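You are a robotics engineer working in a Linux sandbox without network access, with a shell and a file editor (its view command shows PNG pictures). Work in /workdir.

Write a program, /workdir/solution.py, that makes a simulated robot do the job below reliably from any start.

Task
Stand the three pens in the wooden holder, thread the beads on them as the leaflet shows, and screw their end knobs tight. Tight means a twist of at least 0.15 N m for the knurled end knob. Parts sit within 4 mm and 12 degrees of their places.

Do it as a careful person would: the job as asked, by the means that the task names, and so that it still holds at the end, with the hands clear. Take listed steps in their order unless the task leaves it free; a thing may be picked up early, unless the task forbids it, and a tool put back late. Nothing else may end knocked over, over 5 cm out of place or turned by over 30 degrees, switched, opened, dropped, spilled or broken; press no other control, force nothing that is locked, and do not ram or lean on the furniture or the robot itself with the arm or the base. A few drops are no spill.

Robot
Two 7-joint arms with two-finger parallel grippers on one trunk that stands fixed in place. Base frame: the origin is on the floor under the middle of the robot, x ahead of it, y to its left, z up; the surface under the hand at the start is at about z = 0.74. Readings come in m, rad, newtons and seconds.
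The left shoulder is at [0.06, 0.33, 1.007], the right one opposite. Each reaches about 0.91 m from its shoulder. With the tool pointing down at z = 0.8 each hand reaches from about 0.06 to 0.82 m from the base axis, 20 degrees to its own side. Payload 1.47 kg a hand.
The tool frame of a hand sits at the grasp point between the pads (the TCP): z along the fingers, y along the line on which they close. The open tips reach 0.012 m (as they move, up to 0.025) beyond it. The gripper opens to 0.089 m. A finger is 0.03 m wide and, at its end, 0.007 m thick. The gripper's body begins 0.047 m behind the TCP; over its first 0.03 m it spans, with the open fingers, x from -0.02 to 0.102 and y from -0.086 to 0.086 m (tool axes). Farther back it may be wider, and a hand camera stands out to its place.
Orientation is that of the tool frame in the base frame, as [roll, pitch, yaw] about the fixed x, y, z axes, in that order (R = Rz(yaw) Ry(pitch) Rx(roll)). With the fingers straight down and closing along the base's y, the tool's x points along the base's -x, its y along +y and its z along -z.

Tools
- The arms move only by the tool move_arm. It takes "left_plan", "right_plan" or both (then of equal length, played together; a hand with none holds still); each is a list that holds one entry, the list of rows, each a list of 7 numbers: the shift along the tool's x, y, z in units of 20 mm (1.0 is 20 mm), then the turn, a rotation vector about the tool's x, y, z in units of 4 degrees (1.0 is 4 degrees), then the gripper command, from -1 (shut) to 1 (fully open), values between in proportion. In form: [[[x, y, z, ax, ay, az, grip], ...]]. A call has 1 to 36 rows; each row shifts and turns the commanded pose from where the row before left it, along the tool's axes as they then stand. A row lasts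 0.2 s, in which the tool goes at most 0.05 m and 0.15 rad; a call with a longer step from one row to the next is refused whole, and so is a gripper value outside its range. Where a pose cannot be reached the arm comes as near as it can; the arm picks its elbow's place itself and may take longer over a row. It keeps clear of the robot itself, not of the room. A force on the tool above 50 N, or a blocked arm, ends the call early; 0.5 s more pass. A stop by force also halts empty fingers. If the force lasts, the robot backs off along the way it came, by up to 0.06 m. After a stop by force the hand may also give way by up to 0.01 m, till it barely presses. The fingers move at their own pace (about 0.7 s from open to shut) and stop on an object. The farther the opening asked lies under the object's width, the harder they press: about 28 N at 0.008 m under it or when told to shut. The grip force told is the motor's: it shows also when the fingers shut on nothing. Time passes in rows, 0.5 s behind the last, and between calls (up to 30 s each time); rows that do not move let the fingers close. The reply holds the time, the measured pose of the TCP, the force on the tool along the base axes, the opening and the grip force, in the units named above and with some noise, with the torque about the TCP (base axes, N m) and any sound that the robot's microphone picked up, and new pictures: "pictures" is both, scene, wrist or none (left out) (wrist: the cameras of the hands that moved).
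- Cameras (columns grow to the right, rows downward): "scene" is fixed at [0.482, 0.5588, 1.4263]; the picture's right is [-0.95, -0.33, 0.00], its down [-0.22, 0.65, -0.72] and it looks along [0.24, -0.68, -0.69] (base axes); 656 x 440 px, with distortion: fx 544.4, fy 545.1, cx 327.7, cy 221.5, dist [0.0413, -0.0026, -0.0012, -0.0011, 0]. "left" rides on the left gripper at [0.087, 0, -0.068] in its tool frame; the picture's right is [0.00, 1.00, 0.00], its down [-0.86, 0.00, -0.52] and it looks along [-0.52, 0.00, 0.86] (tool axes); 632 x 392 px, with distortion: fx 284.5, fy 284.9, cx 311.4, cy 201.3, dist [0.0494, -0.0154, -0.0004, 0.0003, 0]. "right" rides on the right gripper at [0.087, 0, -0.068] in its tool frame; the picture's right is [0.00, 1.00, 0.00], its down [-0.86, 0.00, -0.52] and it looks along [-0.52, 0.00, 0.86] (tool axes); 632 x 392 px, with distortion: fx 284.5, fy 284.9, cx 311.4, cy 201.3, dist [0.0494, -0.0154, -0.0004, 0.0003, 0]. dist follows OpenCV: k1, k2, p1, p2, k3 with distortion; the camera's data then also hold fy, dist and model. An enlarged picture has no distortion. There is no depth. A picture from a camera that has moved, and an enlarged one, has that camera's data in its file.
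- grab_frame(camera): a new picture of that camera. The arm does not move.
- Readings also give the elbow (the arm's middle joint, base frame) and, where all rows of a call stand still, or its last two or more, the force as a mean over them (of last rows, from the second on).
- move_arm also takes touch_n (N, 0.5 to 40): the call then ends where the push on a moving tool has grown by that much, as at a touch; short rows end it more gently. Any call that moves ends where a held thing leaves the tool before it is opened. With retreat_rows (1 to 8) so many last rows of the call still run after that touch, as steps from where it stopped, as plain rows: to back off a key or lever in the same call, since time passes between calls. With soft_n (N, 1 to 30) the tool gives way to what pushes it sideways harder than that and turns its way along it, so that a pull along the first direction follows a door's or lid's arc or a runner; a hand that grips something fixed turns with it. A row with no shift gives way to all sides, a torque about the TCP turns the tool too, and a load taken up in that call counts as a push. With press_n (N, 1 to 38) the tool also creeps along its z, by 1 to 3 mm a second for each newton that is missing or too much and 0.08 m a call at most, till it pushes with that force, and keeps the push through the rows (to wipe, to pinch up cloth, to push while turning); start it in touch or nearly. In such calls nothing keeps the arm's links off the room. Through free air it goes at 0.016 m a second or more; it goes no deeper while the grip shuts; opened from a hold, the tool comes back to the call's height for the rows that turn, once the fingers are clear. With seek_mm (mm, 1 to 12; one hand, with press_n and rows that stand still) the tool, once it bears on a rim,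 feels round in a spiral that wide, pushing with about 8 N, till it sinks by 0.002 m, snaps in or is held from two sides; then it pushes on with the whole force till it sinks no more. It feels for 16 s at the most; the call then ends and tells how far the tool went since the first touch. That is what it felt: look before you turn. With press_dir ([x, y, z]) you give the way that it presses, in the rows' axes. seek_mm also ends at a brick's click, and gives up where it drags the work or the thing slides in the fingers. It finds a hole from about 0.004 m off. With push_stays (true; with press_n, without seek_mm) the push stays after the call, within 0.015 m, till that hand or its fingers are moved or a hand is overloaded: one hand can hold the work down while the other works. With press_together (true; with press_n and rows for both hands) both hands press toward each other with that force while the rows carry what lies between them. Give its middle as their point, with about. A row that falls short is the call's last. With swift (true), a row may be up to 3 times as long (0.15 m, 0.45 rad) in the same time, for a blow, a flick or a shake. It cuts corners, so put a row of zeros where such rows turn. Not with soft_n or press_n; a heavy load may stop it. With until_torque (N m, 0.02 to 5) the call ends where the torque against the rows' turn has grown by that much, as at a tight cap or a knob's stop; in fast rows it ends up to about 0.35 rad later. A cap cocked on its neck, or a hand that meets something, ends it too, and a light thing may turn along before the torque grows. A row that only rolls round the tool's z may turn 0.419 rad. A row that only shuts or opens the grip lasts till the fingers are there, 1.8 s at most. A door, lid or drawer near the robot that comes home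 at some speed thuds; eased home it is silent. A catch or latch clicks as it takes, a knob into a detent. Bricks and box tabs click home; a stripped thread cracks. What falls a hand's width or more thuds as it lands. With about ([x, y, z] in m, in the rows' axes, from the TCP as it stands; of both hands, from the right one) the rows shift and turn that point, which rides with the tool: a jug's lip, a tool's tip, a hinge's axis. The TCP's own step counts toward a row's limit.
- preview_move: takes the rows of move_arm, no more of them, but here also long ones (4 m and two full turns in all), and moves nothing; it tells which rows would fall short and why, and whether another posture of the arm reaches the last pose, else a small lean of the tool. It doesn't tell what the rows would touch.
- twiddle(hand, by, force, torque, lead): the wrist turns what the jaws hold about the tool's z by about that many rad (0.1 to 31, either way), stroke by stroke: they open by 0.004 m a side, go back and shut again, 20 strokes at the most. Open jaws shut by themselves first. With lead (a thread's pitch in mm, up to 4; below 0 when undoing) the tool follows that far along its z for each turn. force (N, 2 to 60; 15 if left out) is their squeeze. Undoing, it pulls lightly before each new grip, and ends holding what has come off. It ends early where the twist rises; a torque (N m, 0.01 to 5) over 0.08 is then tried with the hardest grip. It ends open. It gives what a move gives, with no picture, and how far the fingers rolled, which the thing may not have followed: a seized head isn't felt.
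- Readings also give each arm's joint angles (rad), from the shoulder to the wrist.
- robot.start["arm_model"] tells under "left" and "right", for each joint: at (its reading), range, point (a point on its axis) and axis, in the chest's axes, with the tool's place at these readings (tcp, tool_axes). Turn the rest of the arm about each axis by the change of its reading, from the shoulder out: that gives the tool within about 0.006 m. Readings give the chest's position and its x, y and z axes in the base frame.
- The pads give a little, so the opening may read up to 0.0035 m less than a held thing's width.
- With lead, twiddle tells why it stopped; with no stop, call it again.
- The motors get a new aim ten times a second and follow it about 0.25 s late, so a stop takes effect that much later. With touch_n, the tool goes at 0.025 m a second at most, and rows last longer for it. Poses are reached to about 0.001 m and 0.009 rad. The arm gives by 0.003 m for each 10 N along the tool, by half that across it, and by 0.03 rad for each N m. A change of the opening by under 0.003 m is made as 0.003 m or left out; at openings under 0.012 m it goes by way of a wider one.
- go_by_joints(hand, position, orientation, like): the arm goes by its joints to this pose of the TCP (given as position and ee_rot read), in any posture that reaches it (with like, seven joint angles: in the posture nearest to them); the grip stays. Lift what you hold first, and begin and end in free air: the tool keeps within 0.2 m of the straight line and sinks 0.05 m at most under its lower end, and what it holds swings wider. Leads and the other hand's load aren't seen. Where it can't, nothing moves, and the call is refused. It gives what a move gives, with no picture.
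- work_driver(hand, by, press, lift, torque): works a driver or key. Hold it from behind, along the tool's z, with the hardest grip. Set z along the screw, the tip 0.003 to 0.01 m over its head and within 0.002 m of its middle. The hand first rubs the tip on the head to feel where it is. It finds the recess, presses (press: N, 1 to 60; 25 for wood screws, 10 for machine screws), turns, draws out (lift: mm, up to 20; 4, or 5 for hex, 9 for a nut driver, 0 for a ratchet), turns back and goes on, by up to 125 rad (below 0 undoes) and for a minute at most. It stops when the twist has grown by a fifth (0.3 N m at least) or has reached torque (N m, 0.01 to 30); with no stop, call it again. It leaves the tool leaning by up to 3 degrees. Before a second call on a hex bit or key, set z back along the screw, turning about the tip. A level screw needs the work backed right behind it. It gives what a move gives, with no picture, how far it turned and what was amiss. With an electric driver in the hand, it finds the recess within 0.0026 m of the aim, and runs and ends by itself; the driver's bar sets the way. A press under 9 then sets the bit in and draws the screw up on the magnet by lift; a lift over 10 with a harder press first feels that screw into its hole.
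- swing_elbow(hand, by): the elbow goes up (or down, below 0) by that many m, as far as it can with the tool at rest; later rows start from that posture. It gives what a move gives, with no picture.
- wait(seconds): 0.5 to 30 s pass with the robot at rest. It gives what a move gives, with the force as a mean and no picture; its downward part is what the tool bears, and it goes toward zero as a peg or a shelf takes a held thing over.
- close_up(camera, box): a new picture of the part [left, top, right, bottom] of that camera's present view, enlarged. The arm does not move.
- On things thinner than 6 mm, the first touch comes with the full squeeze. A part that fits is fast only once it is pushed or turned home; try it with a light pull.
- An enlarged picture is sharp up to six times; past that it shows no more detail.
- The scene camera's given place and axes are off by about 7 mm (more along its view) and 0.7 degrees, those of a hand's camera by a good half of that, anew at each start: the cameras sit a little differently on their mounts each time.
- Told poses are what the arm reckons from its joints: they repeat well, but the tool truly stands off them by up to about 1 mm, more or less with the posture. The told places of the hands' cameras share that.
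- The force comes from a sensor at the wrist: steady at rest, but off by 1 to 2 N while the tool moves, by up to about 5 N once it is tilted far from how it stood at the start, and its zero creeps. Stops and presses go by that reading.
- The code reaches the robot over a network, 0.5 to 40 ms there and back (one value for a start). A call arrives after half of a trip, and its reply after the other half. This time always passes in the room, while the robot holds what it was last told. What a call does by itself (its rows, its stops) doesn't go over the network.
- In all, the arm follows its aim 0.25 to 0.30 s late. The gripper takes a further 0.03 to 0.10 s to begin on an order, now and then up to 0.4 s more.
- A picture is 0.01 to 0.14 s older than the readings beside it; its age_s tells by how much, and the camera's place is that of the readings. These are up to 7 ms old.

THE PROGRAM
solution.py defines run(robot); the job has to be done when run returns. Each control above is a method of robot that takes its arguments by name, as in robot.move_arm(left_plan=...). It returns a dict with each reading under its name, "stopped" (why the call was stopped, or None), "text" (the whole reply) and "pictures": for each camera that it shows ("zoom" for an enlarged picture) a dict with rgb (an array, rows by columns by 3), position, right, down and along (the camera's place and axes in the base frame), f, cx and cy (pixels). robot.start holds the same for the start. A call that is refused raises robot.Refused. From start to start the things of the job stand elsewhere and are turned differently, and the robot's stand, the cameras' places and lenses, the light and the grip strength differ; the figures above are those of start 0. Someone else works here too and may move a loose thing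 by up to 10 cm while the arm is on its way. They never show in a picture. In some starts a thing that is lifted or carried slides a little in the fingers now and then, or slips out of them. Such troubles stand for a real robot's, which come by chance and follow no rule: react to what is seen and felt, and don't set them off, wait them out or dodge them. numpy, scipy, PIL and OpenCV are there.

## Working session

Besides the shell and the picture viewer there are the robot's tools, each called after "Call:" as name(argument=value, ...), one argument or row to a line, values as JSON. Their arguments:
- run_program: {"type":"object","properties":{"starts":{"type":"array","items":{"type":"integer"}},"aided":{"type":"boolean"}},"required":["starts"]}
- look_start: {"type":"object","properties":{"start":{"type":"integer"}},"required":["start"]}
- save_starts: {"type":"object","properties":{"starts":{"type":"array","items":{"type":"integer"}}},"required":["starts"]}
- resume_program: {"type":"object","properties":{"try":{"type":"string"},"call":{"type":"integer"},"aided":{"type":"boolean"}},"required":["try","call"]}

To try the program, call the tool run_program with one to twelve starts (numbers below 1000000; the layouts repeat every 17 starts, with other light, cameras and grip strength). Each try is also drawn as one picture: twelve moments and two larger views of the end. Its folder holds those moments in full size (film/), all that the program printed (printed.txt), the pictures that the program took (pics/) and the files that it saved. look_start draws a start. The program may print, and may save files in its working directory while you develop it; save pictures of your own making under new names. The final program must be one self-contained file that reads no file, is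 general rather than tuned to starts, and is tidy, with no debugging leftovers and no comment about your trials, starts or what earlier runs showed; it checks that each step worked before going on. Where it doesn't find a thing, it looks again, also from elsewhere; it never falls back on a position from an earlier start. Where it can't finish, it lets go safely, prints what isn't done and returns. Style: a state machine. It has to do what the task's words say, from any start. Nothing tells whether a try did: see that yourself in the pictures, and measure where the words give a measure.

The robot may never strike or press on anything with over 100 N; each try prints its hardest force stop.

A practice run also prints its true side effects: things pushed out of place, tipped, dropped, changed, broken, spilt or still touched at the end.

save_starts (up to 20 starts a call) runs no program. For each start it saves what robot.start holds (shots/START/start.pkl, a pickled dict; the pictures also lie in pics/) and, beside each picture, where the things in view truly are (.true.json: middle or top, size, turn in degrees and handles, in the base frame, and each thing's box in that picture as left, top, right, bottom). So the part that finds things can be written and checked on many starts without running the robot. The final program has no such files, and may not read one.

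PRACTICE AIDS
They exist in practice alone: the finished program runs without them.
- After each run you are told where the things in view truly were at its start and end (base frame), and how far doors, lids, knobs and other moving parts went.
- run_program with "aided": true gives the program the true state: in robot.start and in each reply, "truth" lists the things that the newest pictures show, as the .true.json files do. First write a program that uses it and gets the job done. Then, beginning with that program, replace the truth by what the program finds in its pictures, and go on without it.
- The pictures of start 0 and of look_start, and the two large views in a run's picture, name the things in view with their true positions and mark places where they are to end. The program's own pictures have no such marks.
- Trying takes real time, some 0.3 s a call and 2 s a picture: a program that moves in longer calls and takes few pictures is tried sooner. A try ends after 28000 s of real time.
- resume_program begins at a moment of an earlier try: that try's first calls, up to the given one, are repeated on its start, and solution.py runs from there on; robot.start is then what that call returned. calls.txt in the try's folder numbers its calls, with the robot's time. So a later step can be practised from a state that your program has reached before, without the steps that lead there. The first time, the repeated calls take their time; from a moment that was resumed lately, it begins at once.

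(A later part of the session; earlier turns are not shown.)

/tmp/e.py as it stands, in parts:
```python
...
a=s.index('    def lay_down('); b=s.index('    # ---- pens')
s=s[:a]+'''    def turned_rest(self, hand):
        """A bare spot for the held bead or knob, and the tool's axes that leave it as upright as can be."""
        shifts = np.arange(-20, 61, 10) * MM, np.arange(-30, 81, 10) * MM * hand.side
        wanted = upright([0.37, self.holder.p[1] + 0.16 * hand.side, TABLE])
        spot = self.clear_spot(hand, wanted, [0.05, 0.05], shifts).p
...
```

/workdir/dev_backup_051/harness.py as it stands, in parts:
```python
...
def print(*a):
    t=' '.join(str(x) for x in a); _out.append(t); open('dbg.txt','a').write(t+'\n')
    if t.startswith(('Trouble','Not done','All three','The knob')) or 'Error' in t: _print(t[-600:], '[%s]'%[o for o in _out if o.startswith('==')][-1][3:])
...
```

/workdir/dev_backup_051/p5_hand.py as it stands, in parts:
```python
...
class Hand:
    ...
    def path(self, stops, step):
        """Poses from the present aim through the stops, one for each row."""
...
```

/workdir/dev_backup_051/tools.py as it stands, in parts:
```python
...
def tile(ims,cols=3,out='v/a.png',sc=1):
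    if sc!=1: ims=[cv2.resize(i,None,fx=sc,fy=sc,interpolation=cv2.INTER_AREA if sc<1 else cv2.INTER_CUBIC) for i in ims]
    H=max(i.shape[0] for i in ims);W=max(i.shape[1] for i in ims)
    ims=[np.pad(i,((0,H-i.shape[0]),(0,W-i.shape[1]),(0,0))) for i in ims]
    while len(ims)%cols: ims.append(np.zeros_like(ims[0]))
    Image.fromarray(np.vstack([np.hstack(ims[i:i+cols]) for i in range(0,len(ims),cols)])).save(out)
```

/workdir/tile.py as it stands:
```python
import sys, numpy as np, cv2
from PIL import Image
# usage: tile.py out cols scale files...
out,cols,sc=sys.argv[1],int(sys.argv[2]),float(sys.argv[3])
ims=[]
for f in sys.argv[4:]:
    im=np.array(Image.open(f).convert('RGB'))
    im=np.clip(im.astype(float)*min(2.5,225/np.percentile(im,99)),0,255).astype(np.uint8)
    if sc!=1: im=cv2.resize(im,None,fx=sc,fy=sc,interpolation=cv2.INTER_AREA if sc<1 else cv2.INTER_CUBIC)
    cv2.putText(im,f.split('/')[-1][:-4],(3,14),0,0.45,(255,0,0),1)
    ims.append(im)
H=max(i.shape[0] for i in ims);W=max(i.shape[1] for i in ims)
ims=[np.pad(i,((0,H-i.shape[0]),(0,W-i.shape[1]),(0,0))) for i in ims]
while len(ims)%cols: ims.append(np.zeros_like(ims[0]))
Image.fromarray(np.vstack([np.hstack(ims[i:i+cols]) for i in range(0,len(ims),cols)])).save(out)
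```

Call:
run_program(
  starts=[3021,3009,3020,3017,3010,3011,3022,3025,3013,3015,3016,3024],
)

```text
start 3021: the program ran to its end; ended at 992 s after 663 calls; force stops 0; side effects: none; picture: runs/051_start3021/film.png
truly, at the start (base frame, m): wooden pen holder middle [0.779, -0.081, 0.761], turned -130.0 degrees; pink bead pen middle [0.754, 0.135, 0.758], turned -3.0 degrees; white round bead middle [0.709, -0.318, 0.752], turned -86.0 degrees; red flower bead middle [0.642, -0.231, 0.752], turned -86.0 degrees; yellow round bead middle [0.773, -0.359, 0.752], turned -86.0 degrees; teal bead pen middle [0.751, 0.079, 0.758], turned -3.0 degrees; orange round bead middle [0.653, -0.368, 0.752], turned -86.0 degrees; white flower bead middle [0.765, -0.268, 0.752], turned -86.0 degrees; blue round bead middle [0.702, -0.226, 0.752], turned -86.0 degrees; purple bead pen middle [0.757, 0.191, 0.758], turned -3.0 degrees; green round bead middle [0.646, -0.276, 0.752], turned -86.0 degrees; yellow flower bead middle [0.713, -0.364, 0.752], turned -86.0 degrees; pink round bead middle [0.762, -0.221, 0.752], turned -86.0 degrees; knurled end knob middle [0.655, 0.196, 0.752], turned 87.0 degrees; knurled end knob middle [0.652, 0.14, 0.752], turned 87.0 degrees; knurled end knob middle [0.649, 0.084, 0.752], turned 87.0 degrees
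truly, at the end (base frame, m): wooden pen holder middle [0.419, 0.022, 0.761], turned -165.0 degrees; pink bead pen middle [0.473, 0.036, 0.816], turned -106.0 degrees; white round bead middle [0.473, 0.036, 0.84], turned -73.0 degrees; red flower bead middle [0.473, 0.036, 0.856], turned -153.0 degrees; yellow round bead middle [0.474, 0.036, 0.872], turned -92.0 degrees; teal bead pen middle [0.42, 0.022, 0.816], turned -106.0 degrees; orange round bead middle [0.42, 0.022, 0.84], turned -14.0 degrees; white flower bead middle [0.42, 0.021, 0.856], turned -85.0 degrees; blue round bead middle [0.42, 0.021, 0.872], turned -176.0 degrees; purple bead pen middle [0.365, 0.006, 0.816], turned -106.0 degrees; green round bead middle [0.365, 0.007, 0.84], turned -45.0 degrees; yellow flower bead middle [0.365, 0.005, 0.856], turned -85.0 degrees; pink round bead middle [0.366, 0.005, 0.872], turned -175.0 degrees; knurled end knob middle [0.474, 0.035, 0.888], turned -85.0 degrees; knurled end knob middle [0.42, 0.021, 0.888], turned -109.0 degrees; knurled end knob middle [0.365, 0.005, 0.888], turned -157.0 degrees
All three pens are done.

start 3009: the program ran to its end; ended at 1006 s after 664 calls; force stops 0; side effects: none; picture: runs/051_start3009/film.png
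truly, at the start (base frame, m): wooden pen holder middle [0.715, -0.034, 0.761], turned -165.0 degrees; pink bead pen middle [0.753, 0.167, 0.758], turned 8.0 degrees; white round bead middle [0.688, -0.26, 0.752], turned -95.0 degrees; red flower bead middle [0.636, -0.164, 0.752], turned -95.0 degrees; yellow round bead middle [0.744, -0.311, 0.752], turned -95.0 degrees; teal bead pen middle [0.761, 0.112, 0.758], turned 8.0 degrees; orange round bead middle [0.624, -0.301, 0.752], turned -95.0 degrees; white flower bead middle [0.752, -0.22, 0.752], turned -95.0 degrees; blue round bead middle [0.696, -0.169, 0.752], turned -95.0 degrees; purple bead pen middle [0.746, 0.223, 0.758], turned 8.0 degrees; green round bead middle [0.632, -0.209, 0.752], turned -95.0 degrees; yellow flower bead middle [0.684, -0.307, 0.752], turned -95.0 degrees; pink round bead middle [0.755, -0.174, 0.752], turned -95.0 degrees; knurled end knob middle [0.645, 0.209, 0.752], turned 98.0 degrees; knurled end knob middle [0.652, 0.154, 0.752], turned 98.0 degrees; knurled end knob middle [0.66, 0.098, 0.752], turned 98.0 degrees
truly, at the end (base frame, m): wooden pen holder middle [0.412, 0.02, 0.761], turned -164.0 degrees; pink bead pen middle [0.466, 0.034, 0.816], turned -104.0 degrees; white round bead middle [0.466, 0.034, 0.84], turned -82.0 degrees; red flower bead middle [0.467, 0.033, 0.856], turned -11.0 degrees; yellow round bead middle [0.467, 0.032, 0.872], turned -90.0 degrees; teal bead pen middle [0.412, 0.019, 0.816], turned -104.0 degrees; orange round bead middle [0.412, 0.017, 0.84], turned -69.0 degrees; white flower bead middle [0.413, 0.017, 0.856], turned -47.0 degrees; blue round bead middle [0.413, 0.017, 0.872], turned -170.0 degrees; purple bead pen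 middle [0.358, 0.003, 0.816], turned -105.0 degrees; green round bead middle [0.358, 0.003, 0.84], turned -42.0 degrees; yellow flower bead middle [0.359, 0.002, 0.856], turned -10.0 degrees; pink round bead middle [0.359, 0.002, 0.872], turned -171.0 degrees; knurled end knob middle [0.467, 0.032, 0.888], turned -69.0 degrees; knurled end knob middle [0.413, 0.016, 0.888], turned -79.0 degrees; knurled end knob middle [0.359, 0.002, 0.888], turned -141.0 degrees
All three pens are done.

start 3020: the program ran to its end; ended at 1005 s after 677 calls; force stops 0; side effects: none; picture: runs/051_start3020/film.png
truly, at the start (base frame, m): wooden pen holder middle [0.635, 0.086, 0.761], turned -175.0 degrees; pink bead pen middle [0.613, 0.3, 0.758], turned 1.0 degrees; white round bead middle [0.563, -0.15, 0.752], turned -93.0 degrees; red flower bead middle [0.507, -0.055, 0.752], turned -93.0 degrees; yellow round bead middle [0.621, -0.198, 0.752], turned -93.0 degrees; teal bead pen middle [0.614, 0.244, 0.758], turned 1.0 degrees; orange round bead middle [0.501, -0.193, 0.752], turned -93.0 degrees; white flower bead middle [0.625, -0.107, 0.752], turned -93.0 degrees; blue round bead middle [0.567, -0.058, 0.752], turned -93.0 degrees; purple bead pen middle [0.612, 0.356, 0.758], turned 1.0 degrees; green round bead middle [0.505, -0.101, 0.752], turned -93.0 degrees; yellow flower bead middle [0.561, -0.196, 0.752], turned -93.0 degrees; pink round bead middle [0.627, -0.06, 0.752], turned -93.0 degrees; knurled end knob middle [0.51, 0.354, 0.752], turned 91.0 degrees; knurled end knob middle [0.511, 0.298, 0.752], turned 91.0 degrees; knurled end knob middle [0.512, 0.242, 0.752], turned 91.0 degrees
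truly, at the end (base frame, m): wooden pen holder middle [0.406, 0.018, 0.761], turned -163.0 degrees; pink bead pen middle [0.46, 0.033, 0.816], turned -104.0 degrees; white round bead middle [0.46, 0.032, 0.84], turned -44.0 degrees; red flower bead middle [0.46, 0.032, 0.856], turned -116.0 degrees; yellow round bead middle [0.46, 0.032, 0.872], turned -75.0 degrees; teal bead pen middle [0.405, 0.018, 0.816], turned -104.0 degrees; orange round bead middle [0.405, 0.018, 0.84], turned -87.0 degrees; white flower bead middle [0.405, 0.018, 0.856], turned -47.0 degrees; blue round bead middle [0.404, 0.018, 0.872], turned -161.0 degrees; purple bead pen middle [0.352, 0.001, 0.816], turned -105.0 degrees; green round bead middle [0.352, 0.0, 0.84], turned -47.0 degrees; yellow flower bead middle [0.352, 0.0, 0.856], turned -13.0 degrees; pink round bead middle [0.352, 0.0, 0.872], turned -173.0 degrees; knurled end knob middle [0.352, 0.0, 0.888], turned -126.0 degrees; knurled end knob middle [0.46, 0.031, 0.888], turned -165.0 degrees; knurled end knob middle [0.404, 0.018, 0.888], turned -135.0 degrees
All three pens are done.

start 3017: the program ran to its end; ended at 1025 s after 670 calls; force stops 0; side effects: none; picture: runs/051_start3017/film.png
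truly, at the start (base frame, m): wooden pen holder middle [0.663, -0.078, 0.761], turned 74.0 degrees; pink bead pen middle [0.68, 0.143, 0.758], turned -3.0 degrees; white round bead middle [0.699, -0.311, 0.752], turned -89.0 degrees; red flower bead middle [0.638, -0.22, 0.752], turned -89.0 degrees; yellow round bead middle [0.759, -0.356, 0.752], turned -89.0 degrees; teal bead pen middle [0.677, 0.087, 0.758], turned -3.0 degrees; orange round bead middle [0.639, -0.358, 0.752], turned -89.0 degrees; white flower bead middle [0.758, -0.265, 0.752], turned -89.0 degrees; blue round bead middle [0.698, -0.219, 0.752], turned -89.0 degrees; purple bead pen middle [0.682, 0.199, 0.758], turned -3.0 degrees; green round bead middle [0.638, -0.266, 0.752], turned -89.0 degrees; yellow flower bead middle [0.699, -0.358, 0.752], turned -89.0 degrees; pink round bead middle [0.758, -0.218, 0.752], turned -89.0 degrees; knurled end knob middle [0.58, 0.204, 0.752], turned 87.0 degrees; knurled end knob middle [0.578, 0.148, 0.752], turned 87.0 degrees; knurled end knob middle [0.575, 0.092, 0.752], turned 87.0 degrees
truly, at the end (base frame, m): wooden pen holder middle [0.412, 0.019, 0.761], turned 16.0 degrees; pink bead pen middle [0.357, 0.002, 0.816], turned -104.0 degrees; white round bead middle [0.356, 0.001, 0.84], turned -73.0 degrees; red flower bead middle [0.355, 0.001, 0.856], turned -153.0 degrees; yellow round bead middle [0.356, 0.001, 0.872], turned -20.0 degrees; teal bead pen middle [0.411, 0.018, 0.816], turned -104.0 degrees; orange round bead middle [0.41, 0.017, 0.84], turned -13.0 degrees; white flower bead middle [0.41, 0.016, 0.856], turned -81.0 degrees; blue round bead middle [0.41, 0.016, 0.872], turned -156.0 degrees; purple bead pen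 middle [0.466, 0.034, 0.816], turned -106.0 degrees; green round bead middle [0.465, 0.033, 0.84], turned -52.0 degrees; yellow flower bead middle [0.466, 0.032, 0.856], turned -79.0 degrees; pink round bead middle [0.466, 0.032, 0.872], turned -164.0 degrees; knurled end knob middle [0.356, 0.0, 0.888], turned -138.0 degrees; knurled end knob middle [0.41, 0.016, 0.888], turned -139.0 degrees; knurled end knob middle [0.466, 0.032, 0.888], turned -148.0 degrees
All three pens are done.

start 3010: the program ran to its end; ended at 1060 s after 680 calls; force stops 0; side effects: none; picture: runs/051_start3010/film.png
truly, at the start (base frame, m): wooden pen holder middle [0.66, -0.029, 0.761], turned -13.0 degrees; pink bead pen middle [0.727, 0.181, 0.758], turned 12.0 degrees; white round bead middle [0.703, -0.259, 0.752], turned -84.0 degrees; red flower bead middle [0.634, -0.175, 0.752], turned -84.0 degrees; yellow round bead middle [0.768, -0.298, 0.752], turned -84.0 degrees; teal bead pen middle [0.739, 0.126, 0.758], turned 12.0 degrees; orange round bead middle [0.649, -0.311, 0.752], turned -84.0 degrees; white flower bead middle [0.758, -0.207, 0.752], turned -84.0 degrees; blue round bead middle [0.693, -0.167, 0.752], turned -84.0 degrees; purple bead pen middle [0.715, 0.236, 0.758], turned 12.0 degrees; green round bead middle [0.639, -0.22, 0.752], turned -84.0 degrees; yellow flower bead middle [0.708, -0.305, 0.752], turned -84.0 degrees; pink round bead middle [0.753, -0.161, 0.752], turned -84.0 degrees; knurled end knob middle [0.616, 0.215, 0.752], turned 102.0 degrees; knurled end knob middle [0.627, 0.16, 0.752], turned 102.0 degrees; knurled end knob middle [0.639, 0.105, 0.752], turned 102.0 degrees
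truly, at the end (base frame, m): wooden pen holder middle [0.417, 0.02, 0.761], turned 16.0 degrees; pink bead pen middle [0.363, 0.003, 0.816], turned -104.0 degrees; white round bead middle [0.363, 0.002, 0.84], turned -70.0 degrees; red flower bead middle [0.364, 0.002, 0.856], turned -7.0 degrees; yellow round bead middle [0.363, 0.001, 0.872], turned -77.0 degrees; teal bead pen middle [0.417, 0.019, 0.816], turned -104.0 degrees; orange round bead middle [0.417, 0.018, 0.84], turned -18.0 degrees; white flower bead middle [0.417, 0.017, 0.856], turned -80.0 degrees; blue round bead middle [0.417, 0.017, 0.872], turned -172.0 degrees; purple bead pen middle [0.471, 0.035, 0.816], turned -105.0 degrees; green round bead middle [0.471, 0.035, 0.84], turned -60.0 degrees; yellow flower bead middle [0.471, 0.033, 0.856], turned -82.0 degrees; pink round bead middle [0.471, 0.033, 0.872], turned -172.0 degrees; knurled end knob middle [0.364, 0.001, 0.888], turned -82.0 degrees; knurled end knob middle [0.417, 0.017, 0.888], turned -67.0 degrees; knurled end knob middle [0.471, 0.033, 0.888], turned -123.0 degrees
All three pens are done.

start 3011: the program ran to its end; ended at 1031 s after 687 calls; force stops 0; side effects: none; picture: runs/051_start3011/film.png
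truly, at the start (base frame, m): wooden pen holder middle [0.632, 0.023, 0.761], turned -5.0 degrees; pink bead pen middle [0.708, 0.225, 0.758], turned 3.0 degrees; white round bead middle [0.616, -0.205, 0.752], turned -94.0 degrees; red flower bead middle [0.563, -0.109, 0.752], turned -94.0 degrees; yellow round bead middle [0.673, -0.255, 0.752], turned -94.0 degrees; teal bead pen middle [0.711, 0.169, 0.758], turned 3.0 degrees; orange round bead middle [0.553, -0.246, 0.752], turned -94.0 degrees; white flower bead middle [0.679, -0.164, 0.752], turned -94.0 degrees; blue round bead middle [0.623, -0.113, 0.752], turned -94.0 degrees; purple bead pen middle [0.705, 0.281, 0.758], turned 3.0 degrees; green round bead middle [0.56, -0.155, 0.752], turned -94.0 degrees; yellow flower bead middle [0.613, -0.252, 0.752], turned -94.0 degrees; pink round bead middle [0.683, -0.118, 0.752], turned -94.0 degrees; knurled end knob middle [0.603, 0.276, 0.752], turned 93.0 degrees; knurled end knob middle [0.606, 0.22, 0.752], turned 93.0 degrees; knurled end knob middle [0.609, 0.164, 0.752], turned 93.0 degrees
truly, at the end (base frame, m): wooden pen holder middle [0.412, 0.016, 0.761], turned 16.0 degrees; pink bead pen middle [0.359, -0.001, 0.816], turned -104.0 degrees; white round bead middle [0.358, -0.002, 0.84], turned -55.0 degrees; red flower bead middle [0.358, -0.003, 0.856], turned -152.0 degrees; yellow round bead middle [0.359, -0.003, 0.872], turned -89.0 degrees; teal bead pen middle [0.412, 0.015, 0.816], turned -104.0 degrees; orange round bead middle [0.411, 0.015, 0.84], turned -69.0 degrees; white flower bead middle [0.411, 0.015, 0.856], turned -45.0 degrees; blue round bead middle [0.411, 0.015, 0.872], turned -172.0 degrees; purple bead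 pen middle [0.466, 0.031, 0.816], turned -105.0 degrees; green round bead middle [0.467, 0.031, 0.84], turned -44.0 degrees; yellow flower bead middle [0.467, 0.03, 0.856], turned -84.0 degrees; pink round bead middle [0.467, 0.031, 0.872], turned -176.0 degrees; knurled end knob middle [0.467, 0.031, 0.888], turned -125.0 degrees; knurled end knob middle [0.359, -0.003, 0.888], turned -158.0 degrees; knurled end knob middle [0.411, 0.015, 0.888], turned -125.0 degrees
Trouble: the holder is not where it was.
All three pens are done.

start 3022: the program ran to its end; ended at 1007 s after 674 calls; force stops 0; side effects: none; picture: runs/051_start3022/film.png
truly, at the start (base frame, m): wooden pen holder middle [0.636, 0.075, 0.761], turned 164.0 degrees; pink bead pen middle [0.616, 0.272, 0.758], turned -13.0 degrees; white round bead middle [0.604, -0.146, 0.752], turned -81.0 degrees; red flower bead middle [0.53, -0.066, 0.752], turned -81.0 degrees; yellow round bead middle [0.67, -0.182, 0.752], turned -81.0 degrees; teal bead pen middle [0.603, 0.217, 0.758], turned -13.0 degrees; orange round bead middle [0.552, -0.201, 0.752], turned -81.0 degrees; white flower bead middle [0.656, -0.092, 0.752], turned -81.0 degrees; blue round bead middle [0.589, -0.055, 0.752], turned -81.0 degrees; purple bead pen middle [0.629, 0.326, 0.758], turned -13.0 degrees; green round bead middle [0.537, -0.11, 0.752], turned -81.0 degrees; yellow flower bead middle [0.611, -0.192, 0.752], turned -81.0 degrees; pink round bead middle [0.648, -0.046, 0.752], turned -81.0 degrees; knurled end knob middle [0.53, 0.349, 0.752], turned 77.0 degrees; knurled end knob middle [0.517, 0.295, 0.752], turned 77.0 degrees; knurled end knob middle [0.504, 0.24, 0.752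], turned 77.0 degrees
truly, at the end (base frame, m): wooden pen holder middle [0.418, 0.019, 0.761], turned -166.0 degrees; pink bead pen middle [0.473, 0.032, 0.816], turned -106.0 degrees; white round bead middle [0.473, 0.031, 0.84], turned -30.0 degrees; red flower bead middle [0.473, 0.031, 0.856], turned -157.0 degrees; yellow round bead middle [0.473, 0.03, 0.872], turned -85.0 degrees; teal bead pen middle [0.418, 0.02, 0.816], turned -106.0 degrees; orange round bead middle [0.418, 0.021, 0.84], turned -16.0 degrees; white flower bead middle [0.417, 0.02, 0.856], turned -85.0 degrees; blue round bead middle [0.417, 0.021, 0.872], turned 167.0 degrees; purple bead pen middle [0.364, 0.004, 0.816], turned -106.0 degrees; green round bead middle [0.364, 0.004, 0.84], turned -85.0 degrees; yellow flower bead middle [0.364, 0.003, 0.856], turned -78.0 degrees; pink round bead middle [0.364, 0.003, 0.872], turned -169.0 degrees; knurled end knob middle [0.364, 0.003, 0.888], turned -126.0 degrees; knurled end knob middle [0.473, 0.03, 0.888], turned -126.0 degrees; knurled end knob middle [0.417, 0.021, 0.888], turned -146.0 degrees
All three pens are done.

start 3025: the program ran to its end; ended at 1001 s after 660 calls; force stops 0; side effects: none; picture: runs/051_start3025/film.png
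truly, at the start (base frame, m): wooden pen holder middle [0.722, -0.016, 0.761], turned -4.0 degrees; pink bead pen middle [0.703, 0.171, 0.758], turned -6.0 degrees; white round bead middle [0.67, -0.251, 0.752], turned -91.0 degrees; red flower bead middle [0.612, -0.159, 0.752], turned -91.0 degrees; yellow round bead middle [0.729, -0.298, 0.752], turned -91.0 degrees; teal bead pen middle [0.697, 0.115, 0.758], turned -6.0 degrees; orange round bead middle [0.609, -0.296, 0.752], turned -91.0 degrees; white flower bead middle [0.731, -0.207, 0.752], turned -91.0 degrees; blue round bead middle [0.672, -0.159, 0.752], turned -91.0 degrees; purple bead pen middle [0.709, 0.226, 0.758], turned -6.0 degrees; green round bead middle [0.611, -0.204, 0.752], turned -91.0 degrees; yellow flower bead middle [0.669, -0.298, 0.752], turned -91.0 degrees; pink round bead middle [0.732, -0.16, 0.752], turned -91.0 degrees; knurled end knob middle [0.608, 0.238, 0.752], turned 84.0 degrees; knurled end knob middle [0.602, 0.182, 0.752], turned 84.0 degrees; knurled end knob middle [0.595, 0.126, 0.752], turned 84.0 degrees
truly, at the end (base frame, m): wooden pen holder middle [0.413, 0.016, 0.761], turned 15.0 degrees; pink bead pen middle [0.36, 0.0, 0.816], turned -105.0 degrees; white round bead middle [0.359, -0.001, 0.84], turned -61.0 degrees; red flower bead middle [0.361, -0.002, 0.856], turned -14.0 degrees; yellow round bead middle [0.36, -0.003, 0.872], turned -66.0 degrees; teal bead pen middle [0.413, 0.016, 0.816], turned -106.0 degrees; orange round bead middle [0.412, 0.016, 0.84], turned -6.0 degrees; white flower bead middle [0.412, 0.015, 0.856], turned -85.0 degrees; blue round bead middle [0.412, 0.016, 0.872], turned 180.0 degrees; purple bead pen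 middle [0.467, 0.029, 0.816], turned -105.0 degrees; green round bead middle [0.467, 0.028, 0.84], turned -85.0 degrees; yellow flower bead middle [0.467, 0.028, 0.856], turned -83.0 degrees; pink round bead middle [0.467, 0.028, 0.872], turned 178.0 degrees; knurled end knob middle [0.36, -0.003, 0.888], turned -175.0 degrees; knurled end knob middle [0.412, 0.016, 0.888], turned -89.0 degrees; knurled end knob middle [0.468, 0.027, 0.888], turned -164.0 degrees
All three pens are done.

start 3013: the program ran to its end; ended at 1044 s after 693 calls; force stops 0; side effects: none; picture: runs/051_start3013/film.png
truly, at the start (base frame, m): wooden pen holder middle [0.662, 0.021, 0.761], turned 88.0 degrees; pink bead pen middle [0.65, 0.226, 0.758], turned -2.0 degrees; white round bead middle [0.637, -0.208, 0.752], turned -89.0 degrees; red flower bead middle [0.575, -0.118, 0.752], turned -89.0 degrees; yellow round bead middle [0.697, -0.253, 0.752], turned -89.0 degrees; teal bead pen middle [0.648, 0.17, 0.758], turned -2.0 degrees; orange round bead middle [0.577, -0.255, 0.752], turned -89.0 degrees; white flower bead middle [0.696, -0.162, 0.752], turned -89.0 degrees; blue round bead middle [0.635, -0.116, 0.752], turned -89.0 degrees; purple bead pen middle [0.652, 0.282, 0.758], turned -2.0 degrees; green round bead middle [0.576, -0.163, 0.752], turned -89.0 degrees; yellow flower bead middle [0.637, -0.255, 0.752], turned -89.0 degrees; pink round bead middle [0.695, -0.115, 0.752], turned -89.0 degrees; knurled end knob middle [0.55, 0.286, 0.752], turned 88.0 degrees; knurled end knob middle [0.548, 0.23, 0.752], turned 88.0 degrees; knurled end knob middle [0.546, 0.174, 0.752], turned 88.0 degrees
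truly, at the end (base frame, m): wooden pen holder middle [0.413, 0.02, 0.761], turned 16.0 degrees; pink bead pen middle [0.358, 0.004, 0.816], turned -104.0 degrees; white round bead middle [0.357, 0.004, 0.84], turned -53.0 degrees; red flower bead middle [0.357, 0.004, 0.856], turned -136.0 degrees; yellow round bead middle [0.356, 0.004, 0.872], turned -32.0 degrees; teal bead pen middle [0.414, 0.019, 0.816], turned -104.0 degrees; orange round bead middle [0.414, 0.018, 0.84], turned -78.0 degrees; white flower bead middle [0.414, 0.017, 0.856], turned -80.0 degrees; blue round bead middle [0.414, 0.016, 0.872], turned 179.0 degrees; purple bead pen middle [0.467, 0.035, 0.816], turned -105.0 degrees; green round bead middle [0.467, 0.036, 0.84], turned -85.0 degrees; yellow flower bead middle [0.467, 0.035, 0.856], turned -82.0 degrees; pink round bead middle [0.467, 0.034, 0.872], turned -166.0 degrees; knurled end knob middle [0.356, 0.004, 0.888], turned 116.0 degrees; knurled end knob middle [0.467, 0.035, 0.888], turned -143.0 degrees; knurled end knob middle [0.414, 0.016, 0.888], turned -123.0 degrees
Trouble: the knob of the pink pen is not where it was.
Not done: the full twist of the knob of the pink pen, on which the fingers slip.

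start 3015: the program ran to its end; ended at 1060 s after 690 calls; force stops 0; side effects: none; picture: runs/051_start3015/film.png
truly, at the start (base frame, m): wooden pen holder middle [0.617, -0.133, 0.761], turned -117.0 degrees; pink bead pen middle [0.658, 0.088, 0.758], turned 3.0 degrees; white round bead middle [0.618, -0.376, 0.752], turned -90.0 degrees; red flower bead middle [0.558, -0.284, 0.752], turned -90.0 degrees; yellow round bead middle [0.678, -0.422, 0.752], turned -90.0 degrees; teal bead pen middle [0.662, 0.032, 0.758], turned 3.0 degrees; orange round bead middle [0.558, -0.422, 0.752], turned -90.0 degrees; white flower bead middle [0.678, -0.33, 0.752], turned -90.0 degrees; blue round bead middle [0.618, -0.284, 0.752], turned -90.0 degrees; purple bead pen middle [0.655, 0.144, 0.758], turned 3.0 degrees; green round bead middle [0.558, -0.33, 0.752], turned -90.0 degrees; yellow flower bead middle [0.618, -0.422, 0.752], turned -90.0 degrees; pink round bead middle [0.678, -0.284, 0.752], turned -90.0 degrees; knurled end knob middle [0.553, 0.138, 0.752], turned 93.0 degrees; knurled end knob middle [0.556, 0.082, 0.752], turned 93.0 degrees; knurled end knob middle [0.56, 0.026, 0.752], turned 93.0 degrees
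truly, at the end (base frame, m): wooden pen holder middle [0.415, 0.017, 0.761], turned -164.0 degrees; pink bead pen middle [0.469, 0.031, 0.816], turned -104.0 degrees; white round bead middle [0.47, 0.031, 0.84], turned -74.0 degrees; red flower bead middle [0.47, 0.029, 0.856], turned -154.0 degrees; yellow round bead middle [0.47, 0.029, 0.872], turned -78.0 degrees; teal bead pen middle [0.415, 0.016, 0.816], turned -105.0 degrees; orange round bead middle [0.415, 0.016, 0.84], turned -70.0 degrees; white flower bead middle [0.415, 0.016, 0.856], turned 108.0 degrees; blue round bead middle [0.415, 0.015, 0.872], turned -10.0 degrees; purple bead pen middle [0.362, 0.0, 0.816], turned -105.0 degrees; green round bead middle [0.362, -0.001, 0.84], turned -61.0 degrees; yellow flower bead middle [0.362, -0.002, 0.856], turned -6.0 degrees; pink round bead middle [0.362, -0.002, 0.872], turned -156.0 degrees; knurled end knob middle [0.47, 0.028, 0.888], turned -136.0 degrees; knurled end knob middle [0.362, -0.002, 0.888], turned -139.0 degrees; knurled end knob middle [0.415, 0.015, 0.888], turned -141.0 degrees
Trouble: the white flower bead has slid in the fingers.
All three pens are done.

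start 3016: the program ran to its end; ended at 1031 s after 681 calls; force stops 0; side effects: none; picture: runs/051_start3016/film.png
truly, at the start (base frame, m): wooden pen holder middle [0.71, 0.028, 0.761], turned 7.0 degrees; pink bead pen middle [0.7, 0.221, 0.758], turned -11.0 degrees; white round bead middle [0.638, -0.205, 0.752], turned -83.0 degrees; red flower bead middle [0.567, -0.122, 0.752], turned -83.0 degrees; yellow round bead middle [0.704, -0.243, 0.752], turned -83.0 degrees; teal bead pen middle [0.689, 0.166, 0.758], turned -11.0 degrees; orange round bead middle [0.585, -0.259, 0.752], turned -83.0 degrees; white flower bead middle [0.692, -0.152, 0.752], turned -83.0 degrees; blue round bead middle [0.627, -0.114, 0.752], turned -83.0 degrees; purple bead pen middle [0.711, 0.276, 0.758], turned -11.0 degrees; green round bead middle [0.573, -0.167, 0.752], turned -83.0 degrees; yellow flower bead middle [0.645, -0.251, 0.752], turned -83.0 degrees; pink round bead middle [0.686, -0.106, 0.752], turned -83.0 degrees; knurled end knob middle [0.611, 0.296, 0.752], turned 79.0 degrees; knurled end knob middle [0.6, 0.241, 0.752], turned 79.0 degrees; knurled end knob middle [0.589, 0.186, 0.752], turned 79.0 degrees
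truly, at the end (base frame, m): wooden pen holder middle [0.411, 0.016, 0.761], turned 16.0 degrees; pink bead pen middle [0.357, 0.0, 0.816], turned -104.0 degrees; white round bead middle [0.356, 0.0, 0.84], turned -47.0 degrees; red flower bead middle [0.355, -0.002, 0.856], turned -155.0 degrees; yellow round bead middle [0.356, -0.002, 0.872], turned -21.0 degrees; teal bead pen middle [0.412, 0.016, 0.816], turned -105.0 degrees; orange round bead middle [0.412, 0.015, 0.84], turned -16.0 degrees; white flower bead middle [0.412, 0.014, 0.856], turned -86.0 degrees; blue round bead middle [0.412, 0.015, 0.872], turned 173.0 degrees; purple bead pen middle [0.465, 0.032, 0.816], turned -106.0 degrees; green round bead middle [0.464, 0.032, 0.84], turned -79.0 degrees; yellow flower bead middle [0.464, 0.032, 0.856], turned -83.0 degrees; pink round bead middle [0.465, 0.033, 0.872], turned -177.0 degrees; knurled end knob middle [0.465, 0.033, 0.888], turned -140.0 degrees; knurled end knob middle [0.356, -0.002, 0.888], turned -158.0 degrees; knurled end knob middle [0.412, 0.015, 0.888], turned -141.0 degrees
Trouble: the holder was moved.
All three pens are done.

start 3024: the program ran to its end; ended at 1346 s after 940 calls; force stops 0; side effects: none; picture: runs/051_start3024/film.png
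truly, at the start (base frame, m): wooden pen holder middle [0.696, 0.073, 0.761], turned 174.0 degrees; pink bead pen middle [0.663, 0.236, 0.758], turned 1.0 degrees; white round bead middle [0.641, -0.213, 0.752], turned -96.0 degrees; red flower bead middle [0.591, -0.116, 0.752], turned -96.0 degrees; yellow round bead middle [0.696, -0.265, 0.752], turned -96.0 degrees; teal bead pen middle [0.664, 0.18, 0.758], turned 1.0 degrees; orange round bead middle [0.577, -0.252, 0.752], turned -96.0 degrees; white flower bead middle [0.706, -0.175, 0.752], turned -96.0 degrees; blue round bead middle [0.651, -0.122, 0.752], turned -96.0 degrees; purple bead pen middle [0.663, 0.292, 0.758], turned 1.0 degrees; green round bead middle [0.587, -0.161, 0.752], turned -96.0 degrees; yellow flower bead middle [0.636, -0.26, 0.752], turned -96.0 degrees; pink round bead middle [0.711, -0.128, 0.752], turned -96.0 degrees; knurled end knob middle [0.561, 0.291, 0.752], turned 91.0 degrees; knurled end knob middle [0.561, 0.235, 0.752], turned 91.0 degrees; knurled end knob middle [0.562, 0.179, 0.752], turned 91.0 degrees
truly, at the end (base frame, m): wooden pen holder middle [0.413, 0.016, 0.761], turned -164.0 degrees; pink bead pen middle [0.466, 0.031, 0.816], turned -104.0 degrees; white round bead middle [0.465, 0.03, 0.84], turned -68.0 degrees; red flower bead middle [0.465, 0.029, 0.856], turned -83.0 degrees; yellow round bead middle [0.465, 0.029, 0.872], turned -93.0 degrees; teal bead pen middle [0.413, 0.016, 0.816], turned -105.0 degrees; orange round bead middle [0.413, 0.015, 0.84], turned -99.0 degrees; white flower bead middle [0.413, 0.014, 0.856], turned -56.0 degrees; blue round bead middle [0.413, 0.015, 0.872], turned -171.0 degrees; purple bead pen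 middle [0.36, 0.002, 0.816], turned -104.0 degrees; green round bead middle [0.361, 0.002, 0.84], turned -44.0 degrees; yellow flower bead middle [0.362, 0.002, 0.856], turned -73.0 degrees; pink round bead middle [0.362, 0.002, 0.872], turned -164.0 degrees; knurled end knob middle [0.465, 0.029, 0.888], turned -146.0 degrees; knurled end knob middle [0.413, 0.014, 0.888], turned -127.0 degrees; black round bead middle [0.646, -0.167, 0.752], turned -96.0 degrees
Trouble: the holder was moved.
Trouble: left arm: stopped in row 10 (left hand): the held thing left the tool; the commanded pose is now the measured one.
Trouble: the knob of the purple pen is not where it was.
Trouble: the knob of the purple pen is not where it was.
Trouble: the knob does not go onto the rod.
Trouble: the knob does not go onto the rod.
Trouble: the knob does not go onto the rod.
Trouble: the knob does not go onto the rod.
Trouble: the knob does not go onto the rod.
Trouble: the knob does not go onto the rod.
Trouble: the knob does not go onto the rod.
Trouble: the knob does not go onto the rod.
Trouble: left arm: stopped in row 8 (left hand): the held thing left the tool; the commanded pose is now the measured one.
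Trouble: the knob of the purple pen is nowhere in sight and in reach.
Not done: knob of the purple pen; the full twist of the knob of the pink pen, on which the fingers slip.
```

```bash
cd /workdir && ls runs/051_start3024/ ; ls runs/051_start3024/pics | grep png | wc -l; ls runs/051_start3024/pics | grep png | tail -120 | tr '\n' ' '; echo; sed -n '600,940p' runs/051_start3024/calls.txt | awk '{printf "%s:%s ", $1, substr($4,1,5)}'
```

```text
calls.txt
film
film.png
pics
printed.txt
solution.py
343
835_zoom.png 836_left.png 837_zoom.png 838_zoom.png 839_zoom.png 840_zoom.png 841_zoom.png 842_zoom.png 845_zoom.png 846_left.png 847_zoom.png 848_zoom.png 849_zoom.png 851_zoom.png 852_zoom.png 853_zoom.png 854_zoom.png 855_left.png 856_zoom.png 857_zoom.png 858_zoom.png 859_zoom.png 860_zoom.png 864_zoom.png 865_zoom.png 866_zoom.png 867_right.png 868_zoom.png 869_zoom.png 870_zoom.png 871_zoom.png 875_zoom.png 876_zoom.png 877_zoom.png 878_zoom.png 879_left.png 880_zoom.png 881_zoom.png 882_zoom.png 886_zoom.png 887_zoom.png 888_zoom.png 889_zoom.png 890_right.png 891_zoom.png 892_zoom.png 893_zoom.png 894_zoom.png 895_zoom.png 896_zoom.png 901_zoom.png 902_left.png 903_zoom.png 904_zoom.png 905_zoom.png 906_zoom.png 907_zoom.png 911_zoom.png 912_zoom.png 913_zoom.png 914_zoom.png 915_right.png 916_zoom.png 917_zoom.png 918_zoom.png 922_zoom.png 923_left.png 924_zoom.png 925_zoom.png 926_zoom.png 927_zoom.png 928_zoom.png 929_zoom.png 933_zoom.png 934_right.png 935_zoom.png 936_zoom.png 937_zoom.png 938_zoom.png 943_zoom.png 944_zoom.png 945_zoom.png 946_left.png 947_zoom.png 948_zoom.png 949_zoom.png 950_zoom.png 951_zoom.png 952_zoom.png 956_zoom.png 957_zoom.png 958_zoom.png 959_right.png 960_zoom.png 961_zoom.png 962_zoom.png 963_zoom.png 964_zoom.png 968_zoom.png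 969_zoom.png 970_zoom.png 971_zoom.png 972_left.png 973_zoom.png 974_zoom.png 975_zoom.png 976_zoom.png 977_zoom.png 978_zoom.png 982_zoom.png 983_zoom.png 984_zoom.png 985_zoom.png 986_right.png 987_zoom.png 988_zoom.png 989_zoom.png 990_zoom.png 991_zoom.png 992_zoom.png 
600:go_by 601:move_ 602:move_ 603:move_ 604:move_ 605:move_ 606:go_by 607:move_ 608:close 609:close 610:move_ 611:close 612:move_ 613:close 614:move_ 615:move_ 616:move_ 617:move_ 618:move_ 619:move_ 620:move_ 621:move_ 622:move_ 623:close 624:close 625:move_ 626:close 627:move_ 628:close 629:move_ 630:move_ 631:move_ 632:close 633:close 634:move_ 635:close 636:move_ 637:close 638:move_ 639:move_ 640:move_ 641:move_ 642:move_ 643:grab_ 644:move_ 645:move_ 646:move_ 647:move_ 648:move_ 649:move_ 650:move_ 651:move_ 652:move_ 653:move_ 654:close 655:close 656:move_ 657:close 658:move_ 659:close 660:move_ 661:move_ 662:go_by 663:move_ 664:move_ 665:close 666:close 667:move_ 668:close 669:move_ 670:close 671:move_ 672:move_ 673:move_ 674:move_ 675:move_ 676:grab_ 677:close 678:close 679:move_ 680:close 681:move_ 682:move_ 683:move_ 684:move_ 685:go_by 686:move_ 687:move_ 688:grab_ 689:close 690:close 691:move_ 692:close 693:move_ 694:move_ 695:move_ 696:move_ 697:go_by 698:move_ 699:move_ 700:grab_ 701:close 702:close 703:move_ 704:close 705:move_ 706:move_ 707:move_ 708:move_ 709:go_by 710:move_ 711:move_ 712:grab_ 713:close 714:close 715:move_ 716:close 717:move_ 718:move_ 719:move_ 720:move_ 721:go_by 722:move_ 723:move_ 724:grab_ 725:close 726:close 727:move_ 728:close 729:move_ 730:move_ 731:move_ 732:move_ 733:go_by 734:move_ 735:move_ 736:grab_ 737:close 738:close 739:move_ 740:close 741:move_ 742:move_ 743:move_ 744:move_ 745:go_by 746:move_ 747:move_ 748:grab_ 749:close 750:close 751:move_ 752:close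 753:move_ 754:move_ 755:move_ 756:move_ 757:go_by 758:move_ 759:move_ 760:grab_ 761:close 762:close 763:move_ 764:close 765:move_ 766:move_ 767:move_ 768:move_ 769:go_by 770:move_ 771:move_ 772:move_ 773:move_ 774:move_ 775:go_by 776:move_ 777:move_ 778:close 779:grab_ 780:close 781:close 782:close 783:close 784:close 785:close 786:move_ 787:close 788:grab_ 789:close 790:close 791:close 792:move_ 793:close 794:close 795:close 796:close 797:grab_ 798:close 799:close 800:close 801:close 802:close 803:move_ 804:go_by 805:move_ 806:close 807:close 808:close 809:grab_ 810:close 811:close 812:close 813:close 814:move_ 815:go_by 816:move_ 817:close 818:close 819:close 820:close 821:grab_ 822:close 823:close 824:close 825:move_ 826:go_by 827:move_ 828:close 829:close 830:close 831:close 832:grab_ 833:close 834:close 835:close 836:close 837:close 838:close 839:move_ 840:go_by 841:move_ 842:close 843:grab_ 844:close 845:close 846:close 847:close 848:close 849:move_ 850:go_by 851:move_ 852:close 853:close 854:close 855:close 856:grab_ 857:close 858:close 859:close 860:move_ 861:go_by 862:move_ 863:close 864:grab_ 865:close 866:close 867:close 868:close 869:close 870:close 871:move_ 872:go_by 873:move_ 874:close 875:grab_ 876:close 877:close 878:close 879:close 880:move_ 881:go_by 882:move_ 883:close 884:close 885:close 886:grab_ 887:close 888:close 889:close 890:close 891:close 892:close 893:move_ 894:go_by 895:move_ 896:close 897:close 898:close 899:grab_ 900:close 901:close 902:close 903:close 904:close 905:move_ 906:go_by 907:move_ 908:close 909:close 910:close 911:close 912:grab_ 913:close 914:close 915:close 916:close 917:close 918:close 919:move_ 920:go_by 921:move_ 922:close 923:close 924:close 925:close 926:grab_ 927:close 928:close 929:close 930:close 931:close 932:close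 933:move_ 934:move_ 935:move_ 936:go_by 937:move_ 938:go_by 939:move_ 940:go_by 
```

View /workdir/runs/051_start3024/film.png

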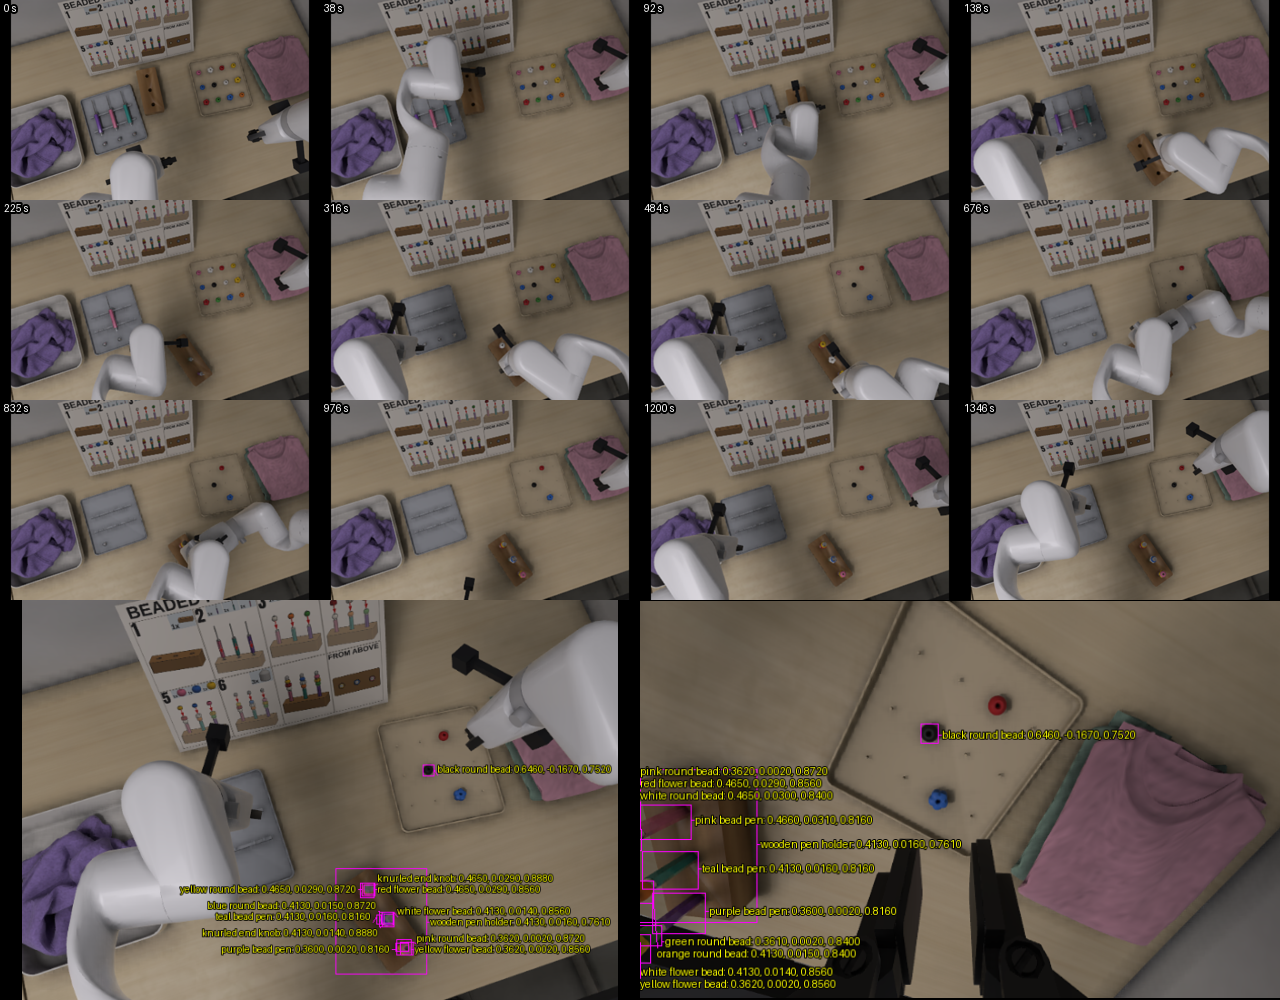

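```bash
cd /workdir && python - <<'E'
import glob,os
P=sorted(glob.glob('runs/051_start3024/pics/*.png'))
P=[p for p in P if not os.path.basename(p).startswith('000')]
C=[int(l.split()[0]) for l in open('runs/051_start3024/calls.txt') if 'close_up' in l or 'grab_frame' in l]
print(len(P),len(C))
off=len(P)-len(C)
sel=[p for p,c in zip(P[off:],C) if 608<=c<=680]
print([(os.path.basename(p),c) for p,c in zip(P[off:],C) if 608<=c<=790])
os.system('python tile.py v/a.png 5 0.5 '+' '.join(sel))
E
```

```text
340 340
[('661_zoom.png', 608), ('662_zoom.png', 609), ('664_zoom.png', 611), ('666_zoom.png', 613), ('676_zoom.png', 623), ('677_zoom.png', 624), ('679_zoom.png', 626), ('682_zoom.png', 628), ('686_zoom.png', 632), ('687_zoom.png', 633), ('689_zoom.png', 635), ('691_zoom.png', 637), ('697_left.png', 643), ('708_zoom.png', 654), ('709_zoom.png', 655), ('712_zoom.png', 657), ('714_zoom.png', 659), ('720_zoom.png', 665), ('721_zoom.png', 666), ('723_zoom.png', 668), ('725_zoom.png', 670), ('731_left.png', 676), ('732_zoom.png', 677), ('733_zoom.png', 678), ('735_zoom.png', 680), ('743_left.png', 688), ('744_zoom.png', 689), ('745_zoom.png', 690), ('747_zoom.png', 692), ('756_left.png', 700), ('757_zoom.png', 701), ('758_zoom.png', 702), ('760_zoom.png', 704), ('768_left.png', 712), ('769_zoom.png', 713), ('770_zoom.png', 714), ('772_zoom.png', 716), ('780_left.png', 724), ('781_zoom.png', 725), ('782_zoom.png', 726), ('784_zoom.png', 728), ('792_left.png', 736), ('793_zoom.png', 737), ('794_zoom.png', 738), ('796_zoom.png', 740), ('805_left.png', 748), ('806_zoom.png', 749), ('807_zoom.png', 750), ('809_zoom.png', 752), ('817_left.png', 760), ('818_zoom.png', 761), ('819_zoom.png', 762), ('821_zoom.png', 764), ('835_zoom.png', 778), ('836_left.png', 779), ('837_zoom.png',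 780), ('838_zoom.png', 781), ('839_zoom.png', 782), ('840_zoom.png', 783), ('841_zoom.png', 784), ('842_zoom.png', 785), ('845_zoom.png', 787), ('846_left.png', 788), ('847_zoom.png', 789), ('848_zoom.png', 790)]
```

View /workdir/v/a.png

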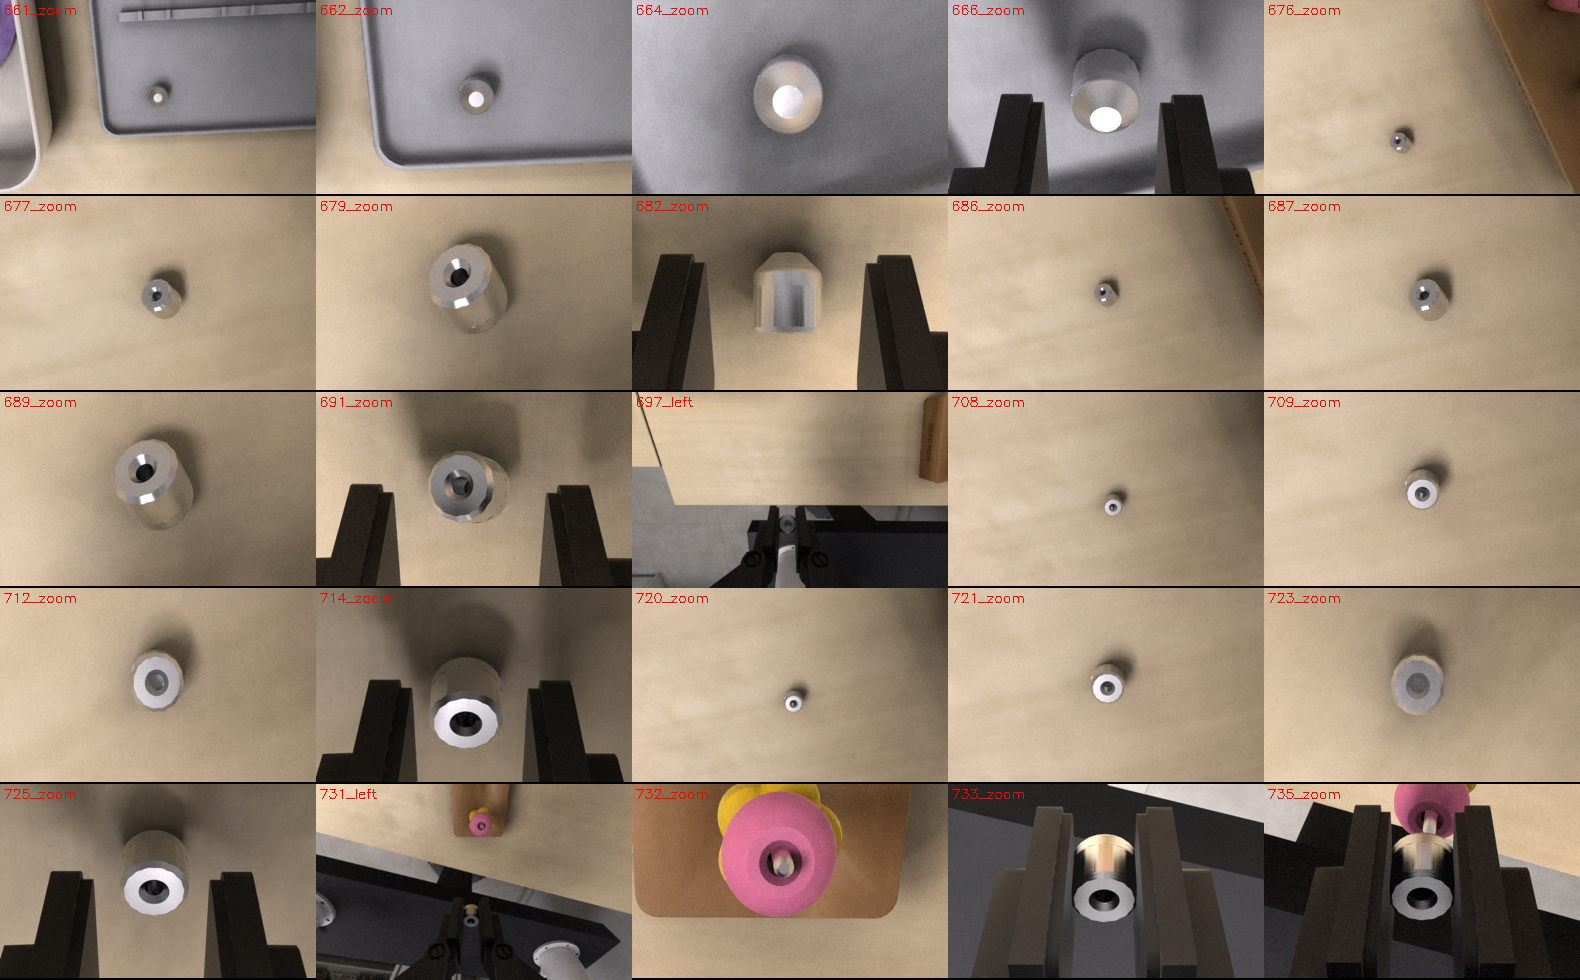

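```bash
cd /workdir && python tile.py v/a.png 4 0.62 $(ls runs/051_start3024/pics/*_left.png runs/051_start3024/pics/*_right.png | sort | awk -F/ '{n=substr($NF,1,3)+0; if(n>830) print}')
```

```text
(no output)
```

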